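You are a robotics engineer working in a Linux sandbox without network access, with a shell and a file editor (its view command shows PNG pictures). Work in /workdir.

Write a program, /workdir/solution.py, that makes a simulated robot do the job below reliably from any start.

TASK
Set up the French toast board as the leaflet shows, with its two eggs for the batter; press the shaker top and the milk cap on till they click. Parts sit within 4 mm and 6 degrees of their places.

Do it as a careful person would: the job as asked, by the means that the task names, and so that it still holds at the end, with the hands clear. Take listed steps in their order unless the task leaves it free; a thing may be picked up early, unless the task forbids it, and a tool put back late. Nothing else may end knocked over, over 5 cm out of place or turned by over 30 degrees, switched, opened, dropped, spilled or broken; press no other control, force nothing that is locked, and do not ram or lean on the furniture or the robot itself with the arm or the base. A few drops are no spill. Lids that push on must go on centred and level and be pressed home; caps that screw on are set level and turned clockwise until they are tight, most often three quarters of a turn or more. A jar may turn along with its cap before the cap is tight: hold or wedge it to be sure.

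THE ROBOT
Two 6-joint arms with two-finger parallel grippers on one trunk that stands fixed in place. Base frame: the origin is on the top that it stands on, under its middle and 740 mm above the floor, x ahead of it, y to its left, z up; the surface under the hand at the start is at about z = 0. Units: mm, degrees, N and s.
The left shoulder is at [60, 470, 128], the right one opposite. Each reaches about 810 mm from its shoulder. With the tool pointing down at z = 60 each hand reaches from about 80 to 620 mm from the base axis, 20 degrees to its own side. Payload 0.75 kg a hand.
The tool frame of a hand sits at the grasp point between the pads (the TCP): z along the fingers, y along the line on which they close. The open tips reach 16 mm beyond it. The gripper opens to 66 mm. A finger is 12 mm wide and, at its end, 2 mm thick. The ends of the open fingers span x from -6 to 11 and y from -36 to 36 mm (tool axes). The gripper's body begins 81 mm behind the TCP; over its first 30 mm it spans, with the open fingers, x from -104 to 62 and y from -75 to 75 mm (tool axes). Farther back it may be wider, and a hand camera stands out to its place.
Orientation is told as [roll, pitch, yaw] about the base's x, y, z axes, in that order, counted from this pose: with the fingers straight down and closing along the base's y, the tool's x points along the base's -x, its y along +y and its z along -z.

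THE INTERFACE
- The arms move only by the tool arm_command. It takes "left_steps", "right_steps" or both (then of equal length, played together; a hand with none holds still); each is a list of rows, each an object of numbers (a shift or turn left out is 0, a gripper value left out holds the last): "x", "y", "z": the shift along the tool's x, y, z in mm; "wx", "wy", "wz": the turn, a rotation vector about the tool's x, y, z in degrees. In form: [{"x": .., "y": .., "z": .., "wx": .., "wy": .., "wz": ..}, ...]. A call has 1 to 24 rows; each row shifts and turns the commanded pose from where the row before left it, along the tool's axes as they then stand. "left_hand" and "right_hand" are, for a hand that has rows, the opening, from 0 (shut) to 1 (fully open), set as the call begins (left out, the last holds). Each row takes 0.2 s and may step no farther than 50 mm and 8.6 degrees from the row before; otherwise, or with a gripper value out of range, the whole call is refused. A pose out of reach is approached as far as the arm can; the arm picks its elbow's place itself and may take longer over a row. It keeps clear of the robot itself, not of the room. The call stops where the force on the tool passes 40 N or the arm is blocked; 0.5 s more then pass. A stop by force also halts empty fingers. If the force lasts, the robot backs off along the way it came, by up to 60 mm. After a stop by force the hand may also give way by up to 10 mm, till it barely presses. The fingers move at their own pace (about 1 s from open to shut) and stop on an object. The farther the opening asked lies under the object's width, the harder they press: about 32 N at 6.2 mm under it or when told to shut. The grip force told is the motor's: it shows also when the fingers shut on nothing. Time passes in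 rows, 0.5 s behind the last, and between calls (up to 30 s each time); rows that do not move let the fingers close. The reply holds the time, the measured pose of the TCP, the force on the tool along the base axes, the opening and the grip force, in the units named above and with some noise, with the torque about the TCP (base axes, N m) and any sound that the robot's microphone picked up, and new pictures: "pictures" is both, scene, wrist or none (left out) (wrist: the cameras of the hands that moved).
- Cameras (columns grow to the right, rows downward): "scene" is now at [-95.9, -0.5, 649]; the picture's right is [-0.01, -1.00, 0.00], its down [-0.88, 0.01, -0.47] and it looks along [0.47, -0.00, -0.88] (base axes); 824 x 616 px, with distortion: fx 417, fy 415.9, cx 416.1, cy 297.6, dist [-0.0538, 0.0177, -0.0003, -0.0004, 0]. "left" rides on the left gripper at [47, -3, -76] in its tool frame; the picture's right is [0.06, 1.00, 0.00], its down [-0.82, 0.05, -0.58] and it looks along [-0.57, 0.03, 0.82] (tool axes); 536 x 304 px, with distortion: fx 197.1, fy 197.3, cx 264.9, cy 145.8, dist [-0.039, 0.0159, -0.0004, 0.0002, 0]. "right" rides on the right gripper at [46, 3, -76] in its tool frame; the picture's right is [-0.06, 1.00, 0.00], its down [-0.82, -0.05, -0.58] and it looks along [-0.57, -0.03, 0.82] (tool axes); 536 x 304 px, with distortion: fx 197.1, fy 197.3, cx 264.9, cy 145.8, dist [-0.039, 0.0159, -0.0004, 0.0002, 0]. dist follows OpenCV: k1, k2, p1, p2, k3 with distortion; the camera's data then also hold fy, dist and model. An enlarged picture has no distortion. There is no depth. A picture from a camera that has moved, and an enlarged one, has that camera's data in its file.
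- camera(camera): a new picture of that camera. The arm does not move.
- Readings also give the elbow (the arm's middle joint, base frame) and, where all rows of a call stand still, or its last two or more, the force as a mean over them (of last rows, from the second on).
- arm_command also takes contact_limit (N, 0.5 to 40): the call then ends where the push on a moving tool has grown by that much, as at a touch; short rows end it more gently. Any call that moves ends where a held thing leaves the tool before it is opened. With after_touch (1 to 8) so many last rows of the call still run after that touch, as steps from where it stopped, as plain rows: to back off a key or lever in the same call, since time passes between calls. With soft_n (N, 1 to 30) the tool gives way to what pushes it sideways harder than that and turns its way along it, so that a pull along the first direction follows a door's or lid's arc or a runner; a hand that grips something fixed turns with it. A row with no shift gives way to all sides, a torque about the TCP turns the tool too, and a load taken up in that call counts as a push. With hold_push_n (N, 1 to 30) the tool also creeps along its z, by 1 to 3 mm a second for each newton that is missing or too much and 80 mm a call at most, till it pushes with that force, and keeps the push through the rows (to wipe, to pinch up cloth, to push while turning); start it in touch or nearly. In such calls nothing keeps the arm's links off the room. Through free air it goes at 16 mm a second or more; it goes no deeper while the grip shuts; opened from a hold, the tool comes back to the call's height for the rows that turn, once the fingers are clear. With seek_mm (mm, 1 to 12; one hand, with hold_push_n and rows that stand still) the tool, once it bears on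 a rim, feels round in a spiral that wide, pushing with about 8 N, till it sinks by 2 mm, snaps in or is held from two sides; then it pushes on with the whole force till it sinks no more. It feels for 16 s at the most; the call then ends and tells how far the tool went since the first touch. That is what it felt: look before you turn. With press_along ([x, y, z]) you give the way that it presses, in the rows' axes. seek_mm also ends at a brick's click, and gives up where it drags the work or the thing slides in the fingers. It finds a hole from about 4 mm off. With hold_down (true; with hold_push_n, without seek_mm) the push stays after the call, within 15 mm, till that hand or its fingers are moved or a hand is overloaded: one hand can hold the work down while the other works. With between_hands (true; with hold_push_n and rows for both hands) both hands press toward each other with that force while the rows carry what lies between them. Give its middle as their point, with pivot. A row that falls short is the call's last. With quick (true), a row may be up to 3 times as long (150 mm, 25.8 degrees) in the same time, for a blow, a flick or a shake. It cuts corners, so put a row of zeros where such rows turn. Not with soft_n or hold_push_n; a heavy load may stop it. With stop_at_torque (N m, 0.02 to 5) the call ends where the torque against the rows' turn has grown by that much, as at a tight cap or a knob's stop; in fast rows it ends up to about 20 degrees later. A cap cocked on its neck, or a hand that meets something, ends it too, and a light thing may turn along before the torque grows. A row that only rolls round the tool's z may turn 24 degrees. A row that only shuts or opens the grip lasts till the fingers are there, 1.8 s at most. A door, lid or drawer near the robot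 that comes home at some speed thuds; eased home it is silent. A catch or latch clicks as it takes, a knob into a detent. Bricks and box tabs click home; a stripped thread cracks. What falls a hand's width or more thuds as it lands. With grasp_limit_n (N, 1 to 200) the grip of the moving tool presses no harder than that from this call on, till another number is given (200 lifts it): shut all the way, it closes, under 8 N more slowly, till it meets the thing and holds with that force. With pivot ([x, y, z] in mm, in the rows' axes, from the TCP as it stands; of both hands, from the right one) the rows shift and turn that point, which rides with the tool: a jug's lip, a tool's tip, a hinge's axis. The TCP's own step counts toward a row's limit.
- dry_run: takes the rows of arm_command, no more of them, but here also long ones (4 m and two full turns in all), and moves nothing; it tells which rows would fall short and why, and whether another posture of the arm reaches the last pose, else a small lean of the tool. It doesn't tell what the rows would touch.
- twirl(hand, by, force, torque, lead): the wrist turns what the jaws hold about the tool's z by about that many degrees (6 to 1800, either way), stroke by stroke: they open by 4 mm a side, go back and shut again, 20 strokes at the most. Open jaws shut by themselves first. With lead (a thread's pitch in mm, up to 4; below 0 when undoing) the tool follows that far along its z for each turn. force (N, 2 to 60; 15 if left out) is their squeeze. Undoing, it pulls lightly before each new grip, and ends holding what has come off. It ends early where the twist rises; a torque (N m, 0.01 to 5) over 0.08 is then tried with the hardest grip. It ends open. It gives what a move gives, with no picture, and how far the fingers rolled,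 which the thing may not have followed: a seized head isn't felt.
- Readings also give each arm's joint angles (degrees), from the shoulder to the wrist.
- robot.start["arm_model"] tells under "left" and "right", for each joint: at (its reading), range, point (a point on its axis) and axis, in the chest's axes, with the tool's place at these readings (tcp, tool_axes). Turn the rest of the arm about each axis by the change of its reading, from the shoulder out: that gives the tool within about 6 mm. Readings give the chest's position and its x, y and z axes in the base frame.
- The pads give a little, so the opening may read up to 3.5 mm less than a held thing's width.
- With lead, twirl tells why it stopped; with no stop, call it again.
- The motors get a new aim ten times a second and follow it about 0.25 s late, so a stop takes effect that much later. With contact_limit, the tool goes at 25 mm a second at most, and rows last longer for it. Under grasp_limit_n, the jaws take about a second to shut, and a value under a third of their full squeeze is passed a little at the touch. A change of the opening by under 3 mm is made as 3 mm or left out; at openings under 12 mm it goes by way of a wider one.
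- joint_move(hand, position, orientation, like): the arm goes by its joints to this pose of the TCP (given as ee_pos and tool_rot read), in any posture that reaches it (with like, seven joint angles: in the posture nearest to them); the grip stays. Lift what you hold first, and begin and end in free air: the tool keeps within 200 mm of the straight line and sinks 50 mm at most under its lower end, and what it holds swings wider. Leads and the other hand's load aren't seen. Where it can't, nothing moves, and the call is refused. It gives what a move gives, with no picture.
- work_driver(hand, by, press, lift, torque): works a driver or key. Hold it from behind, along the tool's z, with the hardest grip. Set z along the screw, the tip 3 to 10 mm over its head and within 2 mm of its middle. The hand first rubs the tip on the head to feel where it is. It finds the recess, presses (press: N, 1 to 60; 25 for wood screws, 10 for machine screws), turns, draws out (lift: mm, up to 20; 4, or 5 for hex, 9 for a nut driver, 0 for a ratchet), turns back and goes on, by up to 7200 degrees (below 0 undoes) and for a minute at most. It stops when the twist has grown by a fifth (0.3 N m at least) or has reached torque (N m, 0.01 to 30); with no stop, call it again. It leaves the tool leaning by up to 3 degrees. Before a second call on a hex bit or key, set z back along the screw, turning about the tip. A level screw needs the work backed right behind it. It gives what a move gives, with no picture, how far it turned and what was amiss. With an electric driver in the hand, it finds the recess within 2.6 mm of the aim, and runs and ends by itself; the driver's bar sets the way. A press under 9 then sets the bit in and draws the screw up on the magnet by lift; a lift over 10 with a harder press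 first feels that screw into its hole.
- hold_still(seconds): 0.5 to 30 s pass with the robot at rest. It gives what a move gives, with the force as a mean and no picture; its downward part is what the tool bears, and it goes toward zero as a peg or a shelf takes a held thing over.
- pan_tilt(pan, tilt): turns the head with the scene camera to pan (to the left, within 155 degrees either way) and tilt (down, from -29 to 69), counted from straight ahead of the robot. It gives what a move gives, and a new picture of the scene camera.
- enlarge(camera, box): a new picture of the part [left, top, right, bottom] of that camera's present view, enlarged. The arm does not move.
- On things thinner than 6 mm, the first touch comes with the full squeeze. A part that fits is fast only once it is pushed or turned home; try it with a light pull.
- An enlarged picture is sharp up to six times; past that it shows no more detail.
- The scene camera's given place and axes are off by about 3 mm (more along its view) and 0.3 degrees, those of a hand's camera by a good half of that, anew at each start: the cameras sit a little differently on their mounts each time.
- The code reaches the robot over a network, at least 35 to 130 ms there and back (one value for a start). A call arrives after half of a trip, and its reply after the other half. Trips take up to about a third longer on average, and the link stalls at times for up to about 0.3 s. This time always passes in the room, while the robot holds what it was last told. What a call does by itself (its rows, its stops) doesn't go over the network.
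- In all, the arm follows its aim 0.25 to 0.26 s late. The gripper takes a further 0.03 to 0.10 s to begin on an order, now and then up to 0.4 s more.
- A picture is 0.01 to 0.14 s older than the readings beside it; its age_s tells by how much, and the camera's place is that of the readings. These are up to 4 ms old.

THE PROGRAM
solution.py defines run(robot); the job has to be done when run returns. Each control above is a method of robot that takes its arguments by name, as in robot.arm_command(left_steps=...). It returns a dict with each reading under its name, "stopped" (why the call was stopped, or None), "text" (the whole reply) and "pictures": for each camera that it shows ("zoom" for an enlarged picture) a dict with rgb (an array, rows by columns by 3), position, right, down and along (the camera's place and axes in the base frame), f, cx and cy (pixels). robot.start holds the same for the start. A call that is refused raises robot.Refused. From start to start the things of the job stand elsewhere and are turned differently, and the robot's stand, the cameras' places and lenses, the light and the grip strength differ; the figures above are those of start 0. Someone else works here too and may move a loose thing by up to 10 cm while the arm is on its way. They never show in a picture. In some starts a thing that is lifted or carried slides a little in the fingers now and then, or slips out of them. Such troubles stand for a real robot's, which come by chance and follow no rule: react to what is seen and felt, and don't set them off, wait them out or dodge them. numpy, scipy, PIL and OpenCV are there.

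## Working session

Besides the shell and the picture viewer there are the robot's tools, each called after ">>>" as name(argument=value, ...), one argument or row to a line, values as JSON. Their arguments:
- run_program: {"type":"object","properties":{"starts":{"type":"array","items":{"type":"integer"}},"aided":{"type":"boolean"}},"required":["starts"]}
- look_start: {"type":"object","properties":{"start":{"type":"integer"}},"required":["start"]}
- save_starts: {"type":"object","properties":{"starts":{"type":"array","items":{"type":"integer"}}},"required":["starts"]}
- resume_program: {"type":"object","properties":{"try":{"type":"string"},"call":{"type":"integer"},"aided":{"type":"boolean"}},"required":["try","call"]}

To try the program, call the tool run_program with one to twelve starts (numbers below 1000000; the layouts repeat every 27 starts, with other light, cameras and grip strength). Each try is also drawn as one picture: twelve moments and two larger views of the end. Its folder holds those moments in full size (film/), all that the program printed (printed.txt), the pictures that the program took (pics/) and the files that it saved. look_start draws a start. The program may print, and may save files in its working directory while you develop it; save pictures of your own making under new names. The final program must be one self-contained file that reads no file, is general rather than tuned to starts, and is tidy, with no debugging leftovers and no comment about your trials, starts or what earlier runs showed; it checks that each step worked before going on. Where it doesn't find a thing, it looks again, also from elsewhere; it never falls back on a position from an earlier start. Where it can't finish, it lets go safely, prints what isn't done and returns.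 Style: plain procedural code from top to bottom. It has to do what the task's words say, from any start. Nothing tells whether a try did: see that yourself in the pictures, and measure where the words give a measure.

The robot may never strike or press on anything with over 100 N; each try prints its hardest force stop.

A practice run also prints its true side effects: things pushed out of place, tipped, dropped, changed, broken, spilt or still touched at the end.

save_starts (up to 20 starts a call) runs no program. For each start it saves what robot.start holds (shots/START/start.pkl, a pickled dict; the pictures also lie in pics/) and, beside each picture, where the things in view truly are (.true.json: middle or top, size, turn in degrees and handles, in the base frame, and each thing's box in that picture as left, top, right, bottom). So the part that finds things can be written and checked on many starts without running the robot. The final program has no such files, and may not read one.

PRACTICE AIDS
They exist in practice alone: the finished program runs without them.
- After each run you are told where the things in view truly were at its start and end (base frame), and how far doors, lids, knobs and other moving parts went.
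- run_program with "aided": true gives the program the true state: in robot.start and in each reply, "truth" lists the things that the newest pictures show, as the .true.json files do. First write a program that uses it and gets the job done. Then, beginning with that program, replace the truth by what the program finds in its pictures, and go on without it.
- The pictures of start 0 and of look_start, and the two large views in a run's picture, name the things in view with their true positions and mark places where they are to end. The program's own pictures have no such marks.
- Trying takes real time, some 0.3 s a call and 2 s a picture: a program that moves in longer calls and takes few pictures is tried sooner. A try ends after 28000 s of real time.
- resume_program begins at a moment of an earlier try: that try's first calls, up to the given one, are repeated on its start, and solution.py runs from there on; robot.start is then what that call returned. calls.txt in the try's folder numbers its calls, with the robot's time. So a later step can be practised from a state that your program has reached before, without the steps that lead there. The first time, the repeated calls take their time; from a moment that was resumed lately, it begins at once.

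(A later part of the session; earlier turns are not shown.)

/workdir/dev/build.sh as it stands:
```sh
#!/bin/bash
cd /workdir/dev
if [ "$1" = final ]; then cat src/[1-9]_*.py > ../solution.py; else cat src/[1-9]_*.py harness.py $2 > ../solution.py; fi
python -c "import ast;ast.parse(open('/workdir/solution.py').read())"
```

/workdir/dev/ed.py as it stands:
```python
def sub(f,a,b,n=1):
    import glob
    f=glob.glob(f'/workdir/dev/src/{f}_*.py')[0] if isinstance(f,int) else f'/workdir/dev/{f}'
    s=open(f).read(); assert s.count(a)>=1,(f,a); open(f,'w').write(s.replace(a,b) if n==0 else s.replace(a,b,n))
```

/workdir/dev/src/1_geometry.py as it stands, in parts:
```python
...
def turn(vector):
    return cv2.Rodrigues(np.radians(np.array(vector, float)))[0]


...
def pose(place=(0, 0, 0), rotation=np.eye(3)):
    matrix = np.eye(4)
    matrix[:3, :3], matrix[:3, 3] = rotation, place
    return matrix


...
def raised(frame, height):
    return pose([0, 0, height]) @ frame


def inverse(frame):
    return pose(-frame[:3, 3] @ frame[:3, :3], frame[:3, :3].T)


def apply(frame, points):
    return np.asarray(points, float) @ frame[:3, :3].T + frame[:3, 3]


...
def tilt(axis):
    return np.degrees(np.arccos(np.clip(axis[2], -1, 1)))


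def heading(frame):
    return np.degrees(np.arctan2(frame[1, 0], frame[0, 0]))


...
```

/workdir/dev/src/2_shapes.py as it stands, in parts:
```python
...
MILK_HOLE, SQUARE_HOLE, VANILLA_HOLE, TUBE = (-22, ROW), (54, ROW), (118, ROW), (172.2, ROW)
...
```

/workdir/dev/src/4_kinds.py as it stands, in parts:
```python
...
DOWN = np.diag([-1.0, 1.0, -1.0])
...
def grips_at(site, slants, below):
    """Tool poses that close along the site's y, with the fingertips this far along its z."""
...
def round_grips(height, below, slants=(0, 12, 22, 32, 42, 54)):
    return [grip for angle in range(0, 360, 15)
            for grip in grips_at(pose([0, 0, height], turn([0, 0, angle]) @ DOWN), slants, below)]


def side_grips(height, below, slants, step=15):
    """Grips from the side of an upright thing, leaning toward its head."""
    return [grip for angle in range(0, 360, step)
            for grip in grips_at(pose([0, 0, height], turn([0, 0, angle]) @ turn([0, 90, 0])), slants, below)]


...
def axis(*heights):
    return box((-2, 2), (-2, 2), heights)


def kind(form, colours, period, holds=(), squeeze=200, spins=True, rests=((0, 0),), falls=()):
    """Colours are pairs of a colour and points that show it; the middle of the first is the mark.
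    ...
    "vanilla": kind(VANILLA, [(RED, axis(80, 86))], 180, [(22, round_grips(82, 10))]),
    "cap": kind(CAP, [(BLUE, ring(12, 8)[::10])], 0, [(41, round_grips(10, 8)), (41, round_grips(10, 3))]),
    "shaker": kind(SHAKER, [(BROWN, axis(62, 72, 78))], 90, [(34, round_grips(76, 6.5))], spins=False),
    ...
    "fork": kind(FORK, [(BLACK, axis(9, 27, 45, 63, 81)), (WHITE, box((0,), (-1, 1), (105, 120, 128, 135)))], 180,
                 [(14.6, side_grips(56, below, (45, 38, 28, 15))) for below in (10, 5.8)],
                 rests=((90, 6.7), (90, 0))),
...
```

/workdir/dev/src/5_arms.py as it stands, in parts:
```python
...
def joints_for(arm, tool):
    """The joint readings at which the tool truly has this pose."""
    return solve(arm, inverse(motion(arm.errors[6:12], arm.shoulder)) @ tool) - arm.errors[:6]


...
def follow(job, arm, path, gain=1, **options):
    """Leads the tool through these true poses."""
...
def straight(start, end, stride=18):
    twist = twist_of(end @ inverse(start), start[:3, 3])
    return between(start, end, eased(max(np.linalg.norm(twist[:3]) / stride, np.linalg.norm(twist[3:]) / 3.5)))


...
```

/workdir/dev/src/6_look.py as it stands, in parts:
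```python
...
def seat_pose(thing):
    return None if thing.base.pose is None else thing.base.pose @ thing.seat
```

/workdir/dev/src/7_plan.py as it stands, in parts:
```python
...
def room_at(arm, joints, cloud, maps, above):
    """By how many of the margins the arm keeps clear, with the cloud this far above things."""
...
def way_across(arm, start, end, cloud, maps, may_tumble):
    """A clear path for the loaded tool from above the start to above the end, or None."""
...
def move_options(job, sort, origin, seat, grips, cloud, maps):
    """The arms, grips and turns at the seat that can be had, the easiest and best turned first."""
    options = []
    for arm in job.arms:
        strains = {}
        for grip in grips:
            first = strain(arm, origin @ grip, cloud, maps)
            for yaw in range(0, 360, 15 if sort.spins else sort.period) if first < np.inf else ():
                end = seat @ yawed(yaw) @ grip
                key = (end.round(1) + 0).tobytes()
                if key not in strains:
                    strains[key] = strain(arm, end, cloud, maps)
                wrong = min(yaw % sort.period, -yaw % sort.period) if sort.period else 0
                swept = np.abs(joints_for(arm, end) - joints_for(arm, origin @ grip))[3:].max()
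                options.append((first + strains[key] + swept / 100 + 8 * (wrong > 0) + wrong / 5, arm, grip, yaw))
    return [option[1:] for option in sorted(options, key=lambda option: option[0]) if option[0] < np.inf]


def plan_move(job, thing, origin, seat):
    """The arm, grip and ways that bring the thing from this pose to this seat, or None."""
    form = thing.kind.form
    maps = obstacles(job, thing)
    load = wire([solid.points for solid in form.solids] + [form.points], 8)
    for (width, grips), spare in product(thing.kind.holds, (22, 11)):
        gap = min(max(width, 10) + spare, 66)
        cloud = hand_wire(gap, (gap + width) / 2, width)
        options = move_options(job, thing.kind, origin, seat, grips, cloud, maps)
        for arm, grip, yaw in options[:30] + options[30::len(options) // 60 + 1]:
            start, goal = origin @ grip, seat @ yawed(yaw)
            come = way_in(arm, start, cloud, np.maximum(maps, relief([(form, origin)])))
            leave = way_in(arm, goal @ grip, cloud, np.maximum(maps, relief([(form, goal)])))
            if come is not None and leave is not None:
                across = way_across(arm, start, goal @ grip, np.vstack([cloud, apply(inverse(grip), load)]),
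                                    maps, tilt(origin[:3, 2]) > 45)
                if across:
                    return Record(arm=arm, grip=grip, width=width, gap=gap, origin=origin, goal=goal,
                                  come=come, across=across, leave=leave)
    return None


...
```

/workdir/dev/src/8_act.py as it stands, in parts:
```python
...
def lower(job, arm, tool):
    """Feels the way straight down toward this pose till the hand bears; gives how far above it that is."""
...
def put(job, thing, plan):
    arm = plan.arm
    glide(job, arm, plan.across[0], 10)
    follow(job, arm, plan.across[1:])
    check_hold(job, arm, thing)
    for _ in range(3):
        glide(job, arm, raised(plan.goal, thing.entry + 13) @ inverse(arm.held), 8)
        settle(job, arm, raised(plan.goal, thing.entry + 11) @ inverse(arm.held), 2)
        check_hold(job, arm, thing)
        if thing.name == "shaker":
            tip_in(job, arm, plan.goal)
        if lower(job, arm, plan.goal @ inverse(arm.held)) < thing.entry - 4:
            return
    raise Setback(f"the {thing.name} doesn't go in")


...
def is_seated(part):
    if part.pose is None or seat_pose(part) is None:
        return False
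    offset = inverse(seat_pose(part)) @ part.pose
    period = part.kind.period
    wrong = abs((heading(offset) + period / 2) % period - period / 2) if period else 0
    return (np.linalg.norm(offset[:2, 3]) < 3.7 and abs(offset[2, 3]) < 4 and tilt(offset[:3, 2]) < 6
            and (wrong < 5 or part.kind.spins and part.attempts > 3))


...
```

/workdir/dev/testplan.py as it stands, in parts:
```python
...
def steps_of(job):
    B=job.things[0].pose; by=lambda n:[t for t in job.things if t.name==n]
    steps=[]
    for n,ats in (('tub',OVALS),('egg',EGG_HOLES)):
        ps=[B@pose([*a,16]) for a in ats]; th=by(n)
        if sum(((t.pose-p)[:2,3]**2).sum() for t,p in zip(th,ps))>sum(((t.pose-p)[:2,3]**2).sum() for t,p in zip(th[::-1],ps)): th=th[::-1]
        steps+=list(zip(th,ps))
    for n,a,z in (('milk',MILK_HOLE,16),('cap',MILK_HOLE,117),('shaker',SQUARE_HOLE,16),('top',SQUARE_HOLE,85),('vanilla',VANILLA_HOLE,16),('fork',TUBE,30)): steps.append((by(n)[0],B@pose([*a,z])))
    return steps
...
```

```bash
cd /workdir/dev; python - <<'E'
from ed import sub
sub(4,'[(14.6, side_grips(56, below, (45, 38, 28, 15))) for below in (10, 5.8)]','''[(2.5, [grip for angle in (90, 270) for grip in grips_at(pose([0, 0, 166], turn([0, 0, angle]) @ DOWN),
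                                                                          (0, 12, 22, 32), 12)]),
                  *((14.6, side_grips(56, below, (52, 45, 38, 28, 15))) for below in (8.5, 5.8))]''')
sub(4,'(41, round_grips(10, 3))','(41, round_grips(11, 2.3))')
sub(7,'''                across = way_across(arm, start, goal @ grip, np.vstack([cloud, apply(inverse(grip), load)]),
                                    maps, tilt(origin[:3, 2]) > 45)
''','''                if in_place(origin, seat):
                    across = straight(raised(start, 2), raised(goal @ grip, 2))
                    across *= all(room_at(arm, joints_for(arm, tool), cloud, maps, 0) for tool in across)
                else:
                    across = way_across(arm, start, goal @ grip, np.vstack([cloud, apply(inverse(grip), load)]),
                                        maps, tilt(origin[:3, 2]) > 45)
''')
sub(7,'''def plan_move(job''','''def in_place(frame, seat):
    """Whether a thing with this pose sits on this seat, however it is turned about its own axis."""
    offset = inverse(seat) @ frame
    return np.linalg.norm(offset[:2, 3]) < 3.7 and abs(offset[2, 3]) < 4 and tilt(offset[:3, 2]) < 6


def plan_move(job''')
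sub(8,'''    follow(job, arm, plan.across[1:])
    check_hold''','''    follow(job, arm, plan.across[1:])
    if in_place(plan.origin, plan.goal):
        lower(job, arm, plan.goal @ inverse(arm.held))
        return
    check_hold''')
sub(8,'''    offset = inverse(seat_pose(part)) @ part.pose
    period = part.kind.period
    wrong = abs((heading(offset) + period / 2) % period - period / 2) if period else 0
    return (np.linalg.norm(offset[:2, 3]) < 3.7 and abs(offset[2, 3]) < 4 and tilt(offset[:3, 2]) < 6
            and (wrong < 5 or part.kind.spins and part.attempts > 3))''','''    period, spin = part.kind.period, heading(inverse(seat_pose(part)) @ part.pose)
    wrong = abs((spin + period / 2) % period - period / 2) if period else 0
    return in_place(part.pose, seat_pose(part)) and (wrong < 5 or part.kind.spins and part.attempts > 4)''')
sub(7,'''            for yaw in range(0, 360, 15 if sort.spins else sort.period) if first < np.inf else ():''','''            for yaw in range(0, 360, 15 if sort.spins else sort.period) if first < np.inf else ():''')
sub('testplan.py',"('shaker',SQUARE_HOLE,16),('top',SQUARE_HOLE,85)","('shaker',SQUARE_HOLE,16),('top',SQUARE_HOLE,83)")
sub('testplan.py',"""        if sum(((t.pose-p)[:2,3]**2).sum() for t,p in zip(th,ps))>sum(((t.pose-p)[:2,3]**2).sum() for t,p in zip(th[::-1],ps))""","""        if sum(((t.pose-p)[:2,3]**2).sum()**.25 for t,p in zip(th,ps))>sum(((t.pose-p)[:2,3]**2).sum()**.25 for t,p in zip(th[::-1],ps))""")
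E
./build.sh; (timeout 550 python testplan.py "range(0,14)" > /tmp/a.txt 2>&1 &  timeout 550 python testplan.py "range(14,27)" > /tmp/b.txt 2>&1; wait); cat /tmp/a.txt /tmp/b.txt | sed 's/tub:[lr][0-9]* //g; s/\(milk\|shak\|top\|cap\|egg\):[lr][0-3]\?[0-9] //g'
```

```text
0 -172 milk:r42 vani:r22 fork:l54/38 9
1 -97 vani:r0 fork:l40/52! fork:r0/0 9
2 172 vani:r0 fork:l54/38 7
3 -91 vani:r0 fork:l52/38 10
4 -9 vani:r12 fork:l54/38 10
5 178 vani:r22 fork:l40/52 fork:l32/32 8
6 -89 vani:r0 fork:l52/38 fork:r0/0 9
7 -4 vani:r0 fork:l31/62 fork:r38/38 9
8 -179 vani:r0 fork:l21/75! fork:r32/32 8
9 -94 vani:r0 fork:l45/45! fork:r0/0 12
10 -95 vani:r0 fork:l40/52 fork:r12/12 9
11 -90 vani:r0 fork:l52/38 fork:r0/0 11
12 -155 vani:r12 fork:l54/38 16
13 -91 vani:r0 fork:l54/38 8
14 -92 vani:r0 fork:l40/52! fork:r0/0 8
15 -158 vani:r0 fork:l54/38 8
16 -15 top:r32! vani:r12 fork:l40/52 fork:l32/32 fork:r32/32 8
17 -93 vani:r0 fork:l45/45! fork:r0/0 9
18 96 shak:r42! vani:r54 vani:l0 fork:l47/45 15
19 -90 vani:r0 fork:l52/38 fork:r12/12 10
20 0 RELAY[260.  80.]l vani:r0 RELAY[305.  80.]l fork:r15/75 fork:r12/12 18
21 -90 vani:r0 fork:l52/38 8
22 -91 vani:r0 fork:l52/38 fork:r0/0 8
23 -85 vani:r0 fork:l31/62! fork:r0/0 10
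24 -94 vani:r0 fork:l52/38! fork:r12/12 11
25 172 vani:r22 fork:l38/52 9
26 -91 vani:r0 fork:l52/38 fork:r0/0 12
```

>>> run_program(
  starts=[9,13,20,3],
  aided=true,
)

```text
start 9: the program ran to its end; ended at 881 s after 699 calls; force stops 0; side effects: none; picture: runs/019_start9/film.png
truly, at the start (base frame, mm): station board middle [342.0, -10.0, 36.0], turned -94.0 degrees; dipping tub middle [466.0, 332.0, 42.0], turned -95.0 degrees; dipping tub middle [447.0, -345.0, 42.0], turned -90.0 degrees; white egg middle [358.0, 387.0, 32.0], turned -95.0 degrees; white egg middle [350.0, 298.0, 32.0], turned -95.0 degrees; small milk bottle middle [329.0, -276.0, 59.0], turned -90.0 degrees; square cinnamon shaker middle [329.0, -350.0, 44.0], turned -90.0 degrees; vanilla bottle middle [328.0, -418.0, 49.0], turned -90.0 degrees; beating fork middle [275.0, 349.0, 18.0], turned 175.0 degrees; milk bottle cap middle [76.0, -302.0, 6.0], turned 109.0 degrees; shaker top middle [253.0, -262.0, 12.0], turned -129.0 degrees; french toast board leaflet middle [637.0, -6.0, 133.0], turned -89.0 degrees; milk and spice tray middle [359.0, -345.0, 6.0], turned -90.0 degrees; egg tray middle [379.0, 340.0, 8.0], turned -95.0 degrees
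truly, at the end (base frame, mm): station board middle [344.0, -7.0, 36.0], turned -94.0 degrees; dipping tub middle [396.0, 85.0, 54.0], turned -96.0 degrees; dipping tub middle [381.0, -104.0, 54.0], turned -95.0 degrees; white egg middle [284.0, 99.0, 44.0], turned -129.0 degrees; white egg middle [288.0, 162.0, 44.0], turned -115.0 degrees; small milk bottle middle [278.0, 21.0, 71.0], turned 85.0 degrees; square cinnamon shaker middle [272.0, -55.0, 56.0], turned -94.0 degrees; vanilla bottle middle [267.0, -119.0, 61.0], turned -95.0 degrees; beating fork middle [263.0, -174.0, 118.0], turned -75.0 degrees; milk bottle cap middle [278.0, 21.0, 123.0], turned 14.0 degrees; shaker top middle [272.0, -55.0, 91.0], turned -90.0 degrees; yellow napkin middle [136.0, 749.0, 24.0], its own corners [[103.0, 779.0, 1.0], [124.0, 631.0, 5.0], [165.0, 775.0, 59.0], [144.0, 873.0, -11.0]], 22% lying open; milk and spice tray middle [359.0, -345.0, 6.0], turned -90.0 degrees; egg tray middle [379.0, 340.0, 8.0], turned -95.0 degrees
Setback: the fork is not where it was
Setback: there is no way to bring the fork to its place
Setback: there is no way to bring the fork to its place
Not done: fork

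start 13: the program ran to its end; ended at 301 s after 245 calls; force stops 0; side effects: none; picture: runs/019_start13/film.png
truly, at the start (base frame, mm): station board middle [368.0, 95.0, 36.0], turned -91.0 degrees; dipping tub middle [434.0, 456.0, 42.0], turned -91.0 degrees; dipping tub middle [478.0, -271.0, 42.0], turned -84.0 degrees; white egg middle [322.0, 503.0, 32.0], turned -91.0 degrees; white egg middle [321.0, 413.0, 32.0], turned -91.0 degrees; small milk bottle middle [353.0, -216.0, 59.0], turned -84.0 degrees; square cinnamon shaker middle [361.0, -290.0, 44.0], turned -84.0 degrees; vanilla bottle middle [368.0, -357.0, 49.0], turned -84.0 degrees; beating fork middle [242.0, 458.0, 18.0], turned 179.0 degrees; milk bottle cap middle [251.0, -214.0, 10.0], turned -40.0 degrees; shaker top middle [181.0, -324.0, 8.0], turned -20.0 degrees; milk and spice tray middle [390.0, -281.0, 6.0], turned -84.0 degrees; french toast board leaflet middle [634.0, 75.0, 133.0], turned -90.0 degrees; egg tray middle [346.0, 457.0, 8.0], turned -91.0 degrees
truly, at the end (base frame, mm): station board middle [368.0, 95.0, 36.0], turned -91.0 degrees; dipping tub middle [415.0, 189.0, 54.0], turned -93.0 degrees; dipping tub middle [412.0, 0.0, 54.0], turned -89.0 degrees; white egg middle [322.0, 503.0, 32.0], turned -91.0 degrees; white egg middle [321.0, 413.0, 32.0], turned -91.0 degrees; small milk bottle middle [353.0, -216.0, 59.0], turned -84.0 degrees; square cinnamon shaker middle [361.0, -290.0, 44.0], turned -84.0 degrees; vanilla bottle middle [368.0, -357.0, 49.0], turned -84.0 degrees; beating fork middle [242.0, 458.0, 18.0], turned 179.0 degrees; milk bottle cap middle [251.0, -214.0, 10.0], turned -40.0 degrees; shaker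 top middle [181.0, -324.0, 8.0], turned -20.0 degrees; egg tray middle [346.0, 457.0, 8.0], turned -91.0 degrees; yellow napkin middle [136.0, 849.0, 24.0], its own corners [[103.0, 879.0, 1.0], [124.0, 731.0, 5.0], [165.0, 875.0, 59.0], [144.0, 973.0, -11.0]], 22% lying open; milk and spice tray middle [390.0, -281.0, 6.0], turned -84.0 degrees
Setback: the egg is not where it was
Setback: the egg is not where it was
Setback: the egg is not where it was
Setback: the egg is not where it was
Setback: the egg is not where it was
Setback: the egg is not where it was
Not done: egg, egg, milk, cap, shaker, top, vanilla, fork

start 20: the program ran to its end; ended at 950 s after 713 calls; force stops 0; side effects: none; picture: runs/019_start20/film.png
truly, at the start (base frame, mm): station board middle [310.0, -93.0, 36.0], turned 0.0 degrees; dipping tub middle [473.0, 302.0, 42.0], turned -89.0 degrees; dipping tub middle [494.0, -431.0, 42.0], turned -98.0 degrees; white egg middle [360.0, 346.0, 32.0], turned -89.0 degrees; white egg middle [361.0, 256.0, 32.0], turned -89.0 degrees; small milk bottle middle [386.0, -347.0, 59.0], turned -98.0 degrees; square cinnamon shaker middle [376.0, -421.0, 44.0], turned -98.0 degrees; vanilla bottle middle [367.0, -488.0, 49.0], turned -98.0 degrees; beating fork middle [281.0, 300.0, 18.0], turned -179.0 degrees; milk bottle cap middle [173.0, -332.0, 6.0], turned 2.0 degrees; shaker top middle [79.0, -336.0, 8.0], turned 46.0 degrees; french toast board leaflet middle [630.0, -60.0, 133.0], turned -90.0 degrees; milk and spice tray middle [406.0, -419.0, 6.0], turned -98.0 degrees; egg tray middle [385.0, 301.0, 8.0], turned -89.0 degrees
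truly, at the end (base frame, mm): station board middle [310.0, -93.0, 36.0], turned 0.0 degrees; dipping tub middle [406.0, -49.0, 54.0], turned 179.0 degrees; dipping tub middle [215.0, -48.0, 54.0], turned 1.0 degrees; white egg middle [145.0, -161.0, 44.0], turned 115.0 degrees; white egg middle [210.0, -162.0, 44.0], turned -75.0 degrees; small milk bottle middle [288.0, -161.0, 71.0], turned 0.0 degrees; square cinnamon shaker middle [364.0, -161.0, 56.0], turned -90.0 degrees; vanilla bottle middle [428.0, -161.0, 61.0], turned 1.0 degrees; beating fork middle [281.0, 299.0, 18.0], turned -179.0 degrees; milk bottle cap middle [288.0, -161.0, 123.0], turned 30.0 degrees; shaker top middle [364.0, -161.0, 91.0], turned -74.0 degrees; yellow napkin middle [136.0, 699.0, 24.0], its own corners [[103.0, 729.0, 1.0], [124.0, 581.0, 5.0], [165.0, 725.0, 59.0], [144.0, 823.0, -11.0]], 22% lying open; milk and spice tray middle [406.0, -419.0, 6.0], turned -98.0 degrees; egg tray middle [385.0, 301.0, 8.0], turned -89.0 degrees
Setback: the left hand has lost its hold
Setback: the top is not where it was
Setback: the top is not where it was
Setback: the top is not where it was
Setback: the top is not where it was
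Setback: there is no way to bring the fork to its place
Setback: there is no way to bring the fork to its place
Setback: there is no way to bring the fork to its place
Setback: there is no way to bring the fork to its place
Setback: there is no way to bring the fork to its place
Setback: there is no way to bring the fork to its place
Not done: fork

start 3: the program crashed; ended at 925 s after 824 calls; force stops 3, the hardest at 46 N; side effects: es tub1 is still touched; picture: runs/019_start3/film.png
truly, at the start (base frame, mm): station board middle [321.0, -10.0, 36.0], turned -91.0 degrees; dipping tub middle [474.0, 370.0, 42.0], turned -90.0 degrees; dipping tub middle [515.0, -424.0, 42.0], turned -111.0 degrees; white egg middle [361.0, 415.0, 32.0], turned -90.0 degrees; white egg middle [361.0, 325.0, 32.0], turned -90.0 degrees; small milk bottle middle [429.0, -319.0, 59.0], turned -111.0 degrees; square cinnamon shaker middle [403.0, -388.0, 44.0], turned -111.0 degrees; vanilla bottle middle [379.0, -452.0, 49.0], turned -111.0 degrees; beating fork middle [282.0, 370.0, 18.0], turned 180.0 degrees; milk bottle cap middle [173.0, -302.0, 6.0], turned 72.0 degrees; shaker top middle [90.0, -289.0, 8.0], turned 42.0 degrees; french toast board leaflet middle [630.0, 5.0, 133.0], turned -92.0 degrees; milk and spice tray middle [433.0, -393.0, 6.0], turned -111.0 degrees; egg tray middle [386.0, 370.0, 8.0], turned -90.0 degrees
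truly, at the end (base frame, mm): station board middle [443.0, 355.0, 36.0], turned -89.0 degrees; dipping tub middle [486.0, 452.0, 54.0], turned -89.0 degrees; dipping tub middle [283.0, 526.0, 216.0], turned -22.0 degrees; white egg middle [373.0, 454.0, 44.0], turned -141.0 degrees; white egg middle [372.0, 522.0, 43.0], turned -118.0 degrees; small milk bottle middle [374.0, 376.0, 71.0], turned -86.0 degrees; square cinnamon shaker middle [376.0, 300.0, 56.0], turned -89.0 degrees; vanilla bottle middle [377.0, 235.0, 61.0], turned -89.0 degrees; beating fork middle [377.0, 182.0, 118.0], turned -75.0 degrees; milk bottle cap middle [374.0, 376.0, 123.0], turned 61.0 degrees; shaker top middle [376.0, 300.0, 91.0], turned 58.0 degrees; egg tray middle [425.0, 690.0, 8.0], turned -94.0 degrees; milk and spice tray middle [433.0, -393.0, 6.0], turned -111.0 degrees; yellow napkin middle [136.0, 749.0, 24.0], its own corners [[103.0, 779.0, 1.0], [124.0, 631.0, 5.0], [165.0, 775.0, 59.0], [144.0, 873.0, -11.0]], 22% lying open
Setback: the left arm was stopped: stopped (left hand): the force on the tool passed its limit at 40 N (the readings are from after the stop); the commanded pose is now the measured one
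Setback: the left arm was stopped: stopped in row 3 (left hand): the force on the tool passed its limit at 45 N (the readings are from after the stop); the commanded pose is now the measured one
Traceback (most recent call last):
  File "solution.py", line 1308, in <lambda>
    g = globals()[name]; globals()[name] = lambda *a, **k: f(g, *a, **k)
                                                           ~^^^^^^^^^^^^
  File "solution.py", line 1372, in _
    else: g(_Log(robot))
          ~^^^^^^^^^^^^^
  File "solution.py", line 1264, in run
    left = work(job)
  File "solution.py", line 1241, in work
    look_from_elsewhere(job)
    ~~~~~~~~~~~~~~~~~~~^^^^^
  File "solution.py", line 986, in look_from_elsewhere
    view = hand_view(job, arm)
  File "solution.py", line 1308, in <lambda>
    g = globals()[name]; globals()[name] = lambda *a, **k: f(g, *a, **k)
                                                           ~^^^^^^^^^^^^
  File "solution.py", line 1323, in _
    v = g(job, arm, *a, **k); f = _D.fit
  File "solution.py", line 618, in hand_view
    others.append((but.kind.form, but.pose if arm.held is None else tool_pose(arm) @ arm.held))
                   ^^^^^^^^
AttributeError: 'NoneType' object has no attribute 'kind'
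```

```bash
cd /workdir/runs/019_start3; cat > /workdir/dev/sum.sh <<'E'
#!/bin/bash
# sum.sh run [from] [to]
awk -F'[][]' -v a=${2:-0} -v b=${3:-99999} '$2>=a && $2<=b' /workdir/runs/$1/debug.txt | grep -E "PLAN|SEAT|LOWER|SOUND|PRINT|STOP|END" | sed 's/  */ /g; s/ total [0-9]*s pics [0-9]*//' | cut -c1-130
E
cat > /workdir/dev/part.sh <<'E'
#!/bin/bash
awk -F'[][]' -v a=$2 -v b=$3 '$2>=a && $2<=b' /workdir/runs/$1/debug.txt | grep -vE "${4:-fit search}" | sed 's/  */ /g; s/\[ /[/g; s/ off \[.*//' | cut -c1-175
E
chmod +x /workdir/dev/*.sh; /workdir/dev/sum.sh 019_start3 380
```

```text
[423] LOWER 0.3
[432] SEAT shaker [ -0.2 -0.1 0.5 -0. 0.1 -179.9] True False
[432] PLAN top right gap 61.4 tilt 12 q [ 86. -7. 144. -6. 54. -16.] -> [ 70. 27. 77. -10. 84. -47.] 0.5s
[465] LOWER -1.3
[474] SEAT top [ 0.4 -0.9 -0.1 0.1 -0.4 -74.9] True False
[487] LOWER 2.1
[499] SOUND snap F [-0.3, -0.2, 0.2] [-1.1, 1.1, 29.4]
[508] SEAT top [ 0.7 -0.5 -0.6 0.2 -0.3 -74.9] True True
[508] PLAN vanilla right gap 44 tilt 0 q [ 4. -1. 118. -1. 63. -20.] -> [ 61. 11. 100. -1. 69. 18.] 1.1s
[545] LOWER 1.0
[554] SEAT vanilla [ -0.2 0. 0.3 -0.3 0. 180. ] True False
[554] PLAN fork left gap 25.6 tilt 52 q [ 48. 17. 129. -34. 79. 162.] -> [ 76. 45. 54. -12. 45. -159.] 7.0s
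[590] LOWER 46.5
[621] LOWER 3.3
[626] STOPPED stopped (left hand): the force on the tool passed its limit at 40 N (the readings are from after the stop); the comm
[626] PRINT Setback: the left arm was stopped: stopped (left hand): the force on the tool passed its limit at 40 N (the readings a
[701] SEAT egg [ 1.5 18.4 0.9 -0.1 -0.1 -0.1] False False
[701] SEAT egg [-0.3 21.9 1.1 -0.1 -0.1 -0. ] False False
[727] PLAN tub left gap 32 tilt 15 q [ 36. 20. 97. -13. 55. -32.] -> [ 43. 13. 105. -15. 59. -15.] 0.4s
[753] STOPPED stopped in row 2 (left hand): the force on the tool passed its limit at 46 N (the readings are from after the stop);
[756] STOPPED stopped in row 3 (left hand): the force on the tool passed its limit at 45 N (the readings are from after the stop);
[756] PRINT Setback: the left arm was stopped: stopped in row 3 (left hand): the force on the tool passed its limit at 45 N (the r
[824] END 1232s pics 323
```

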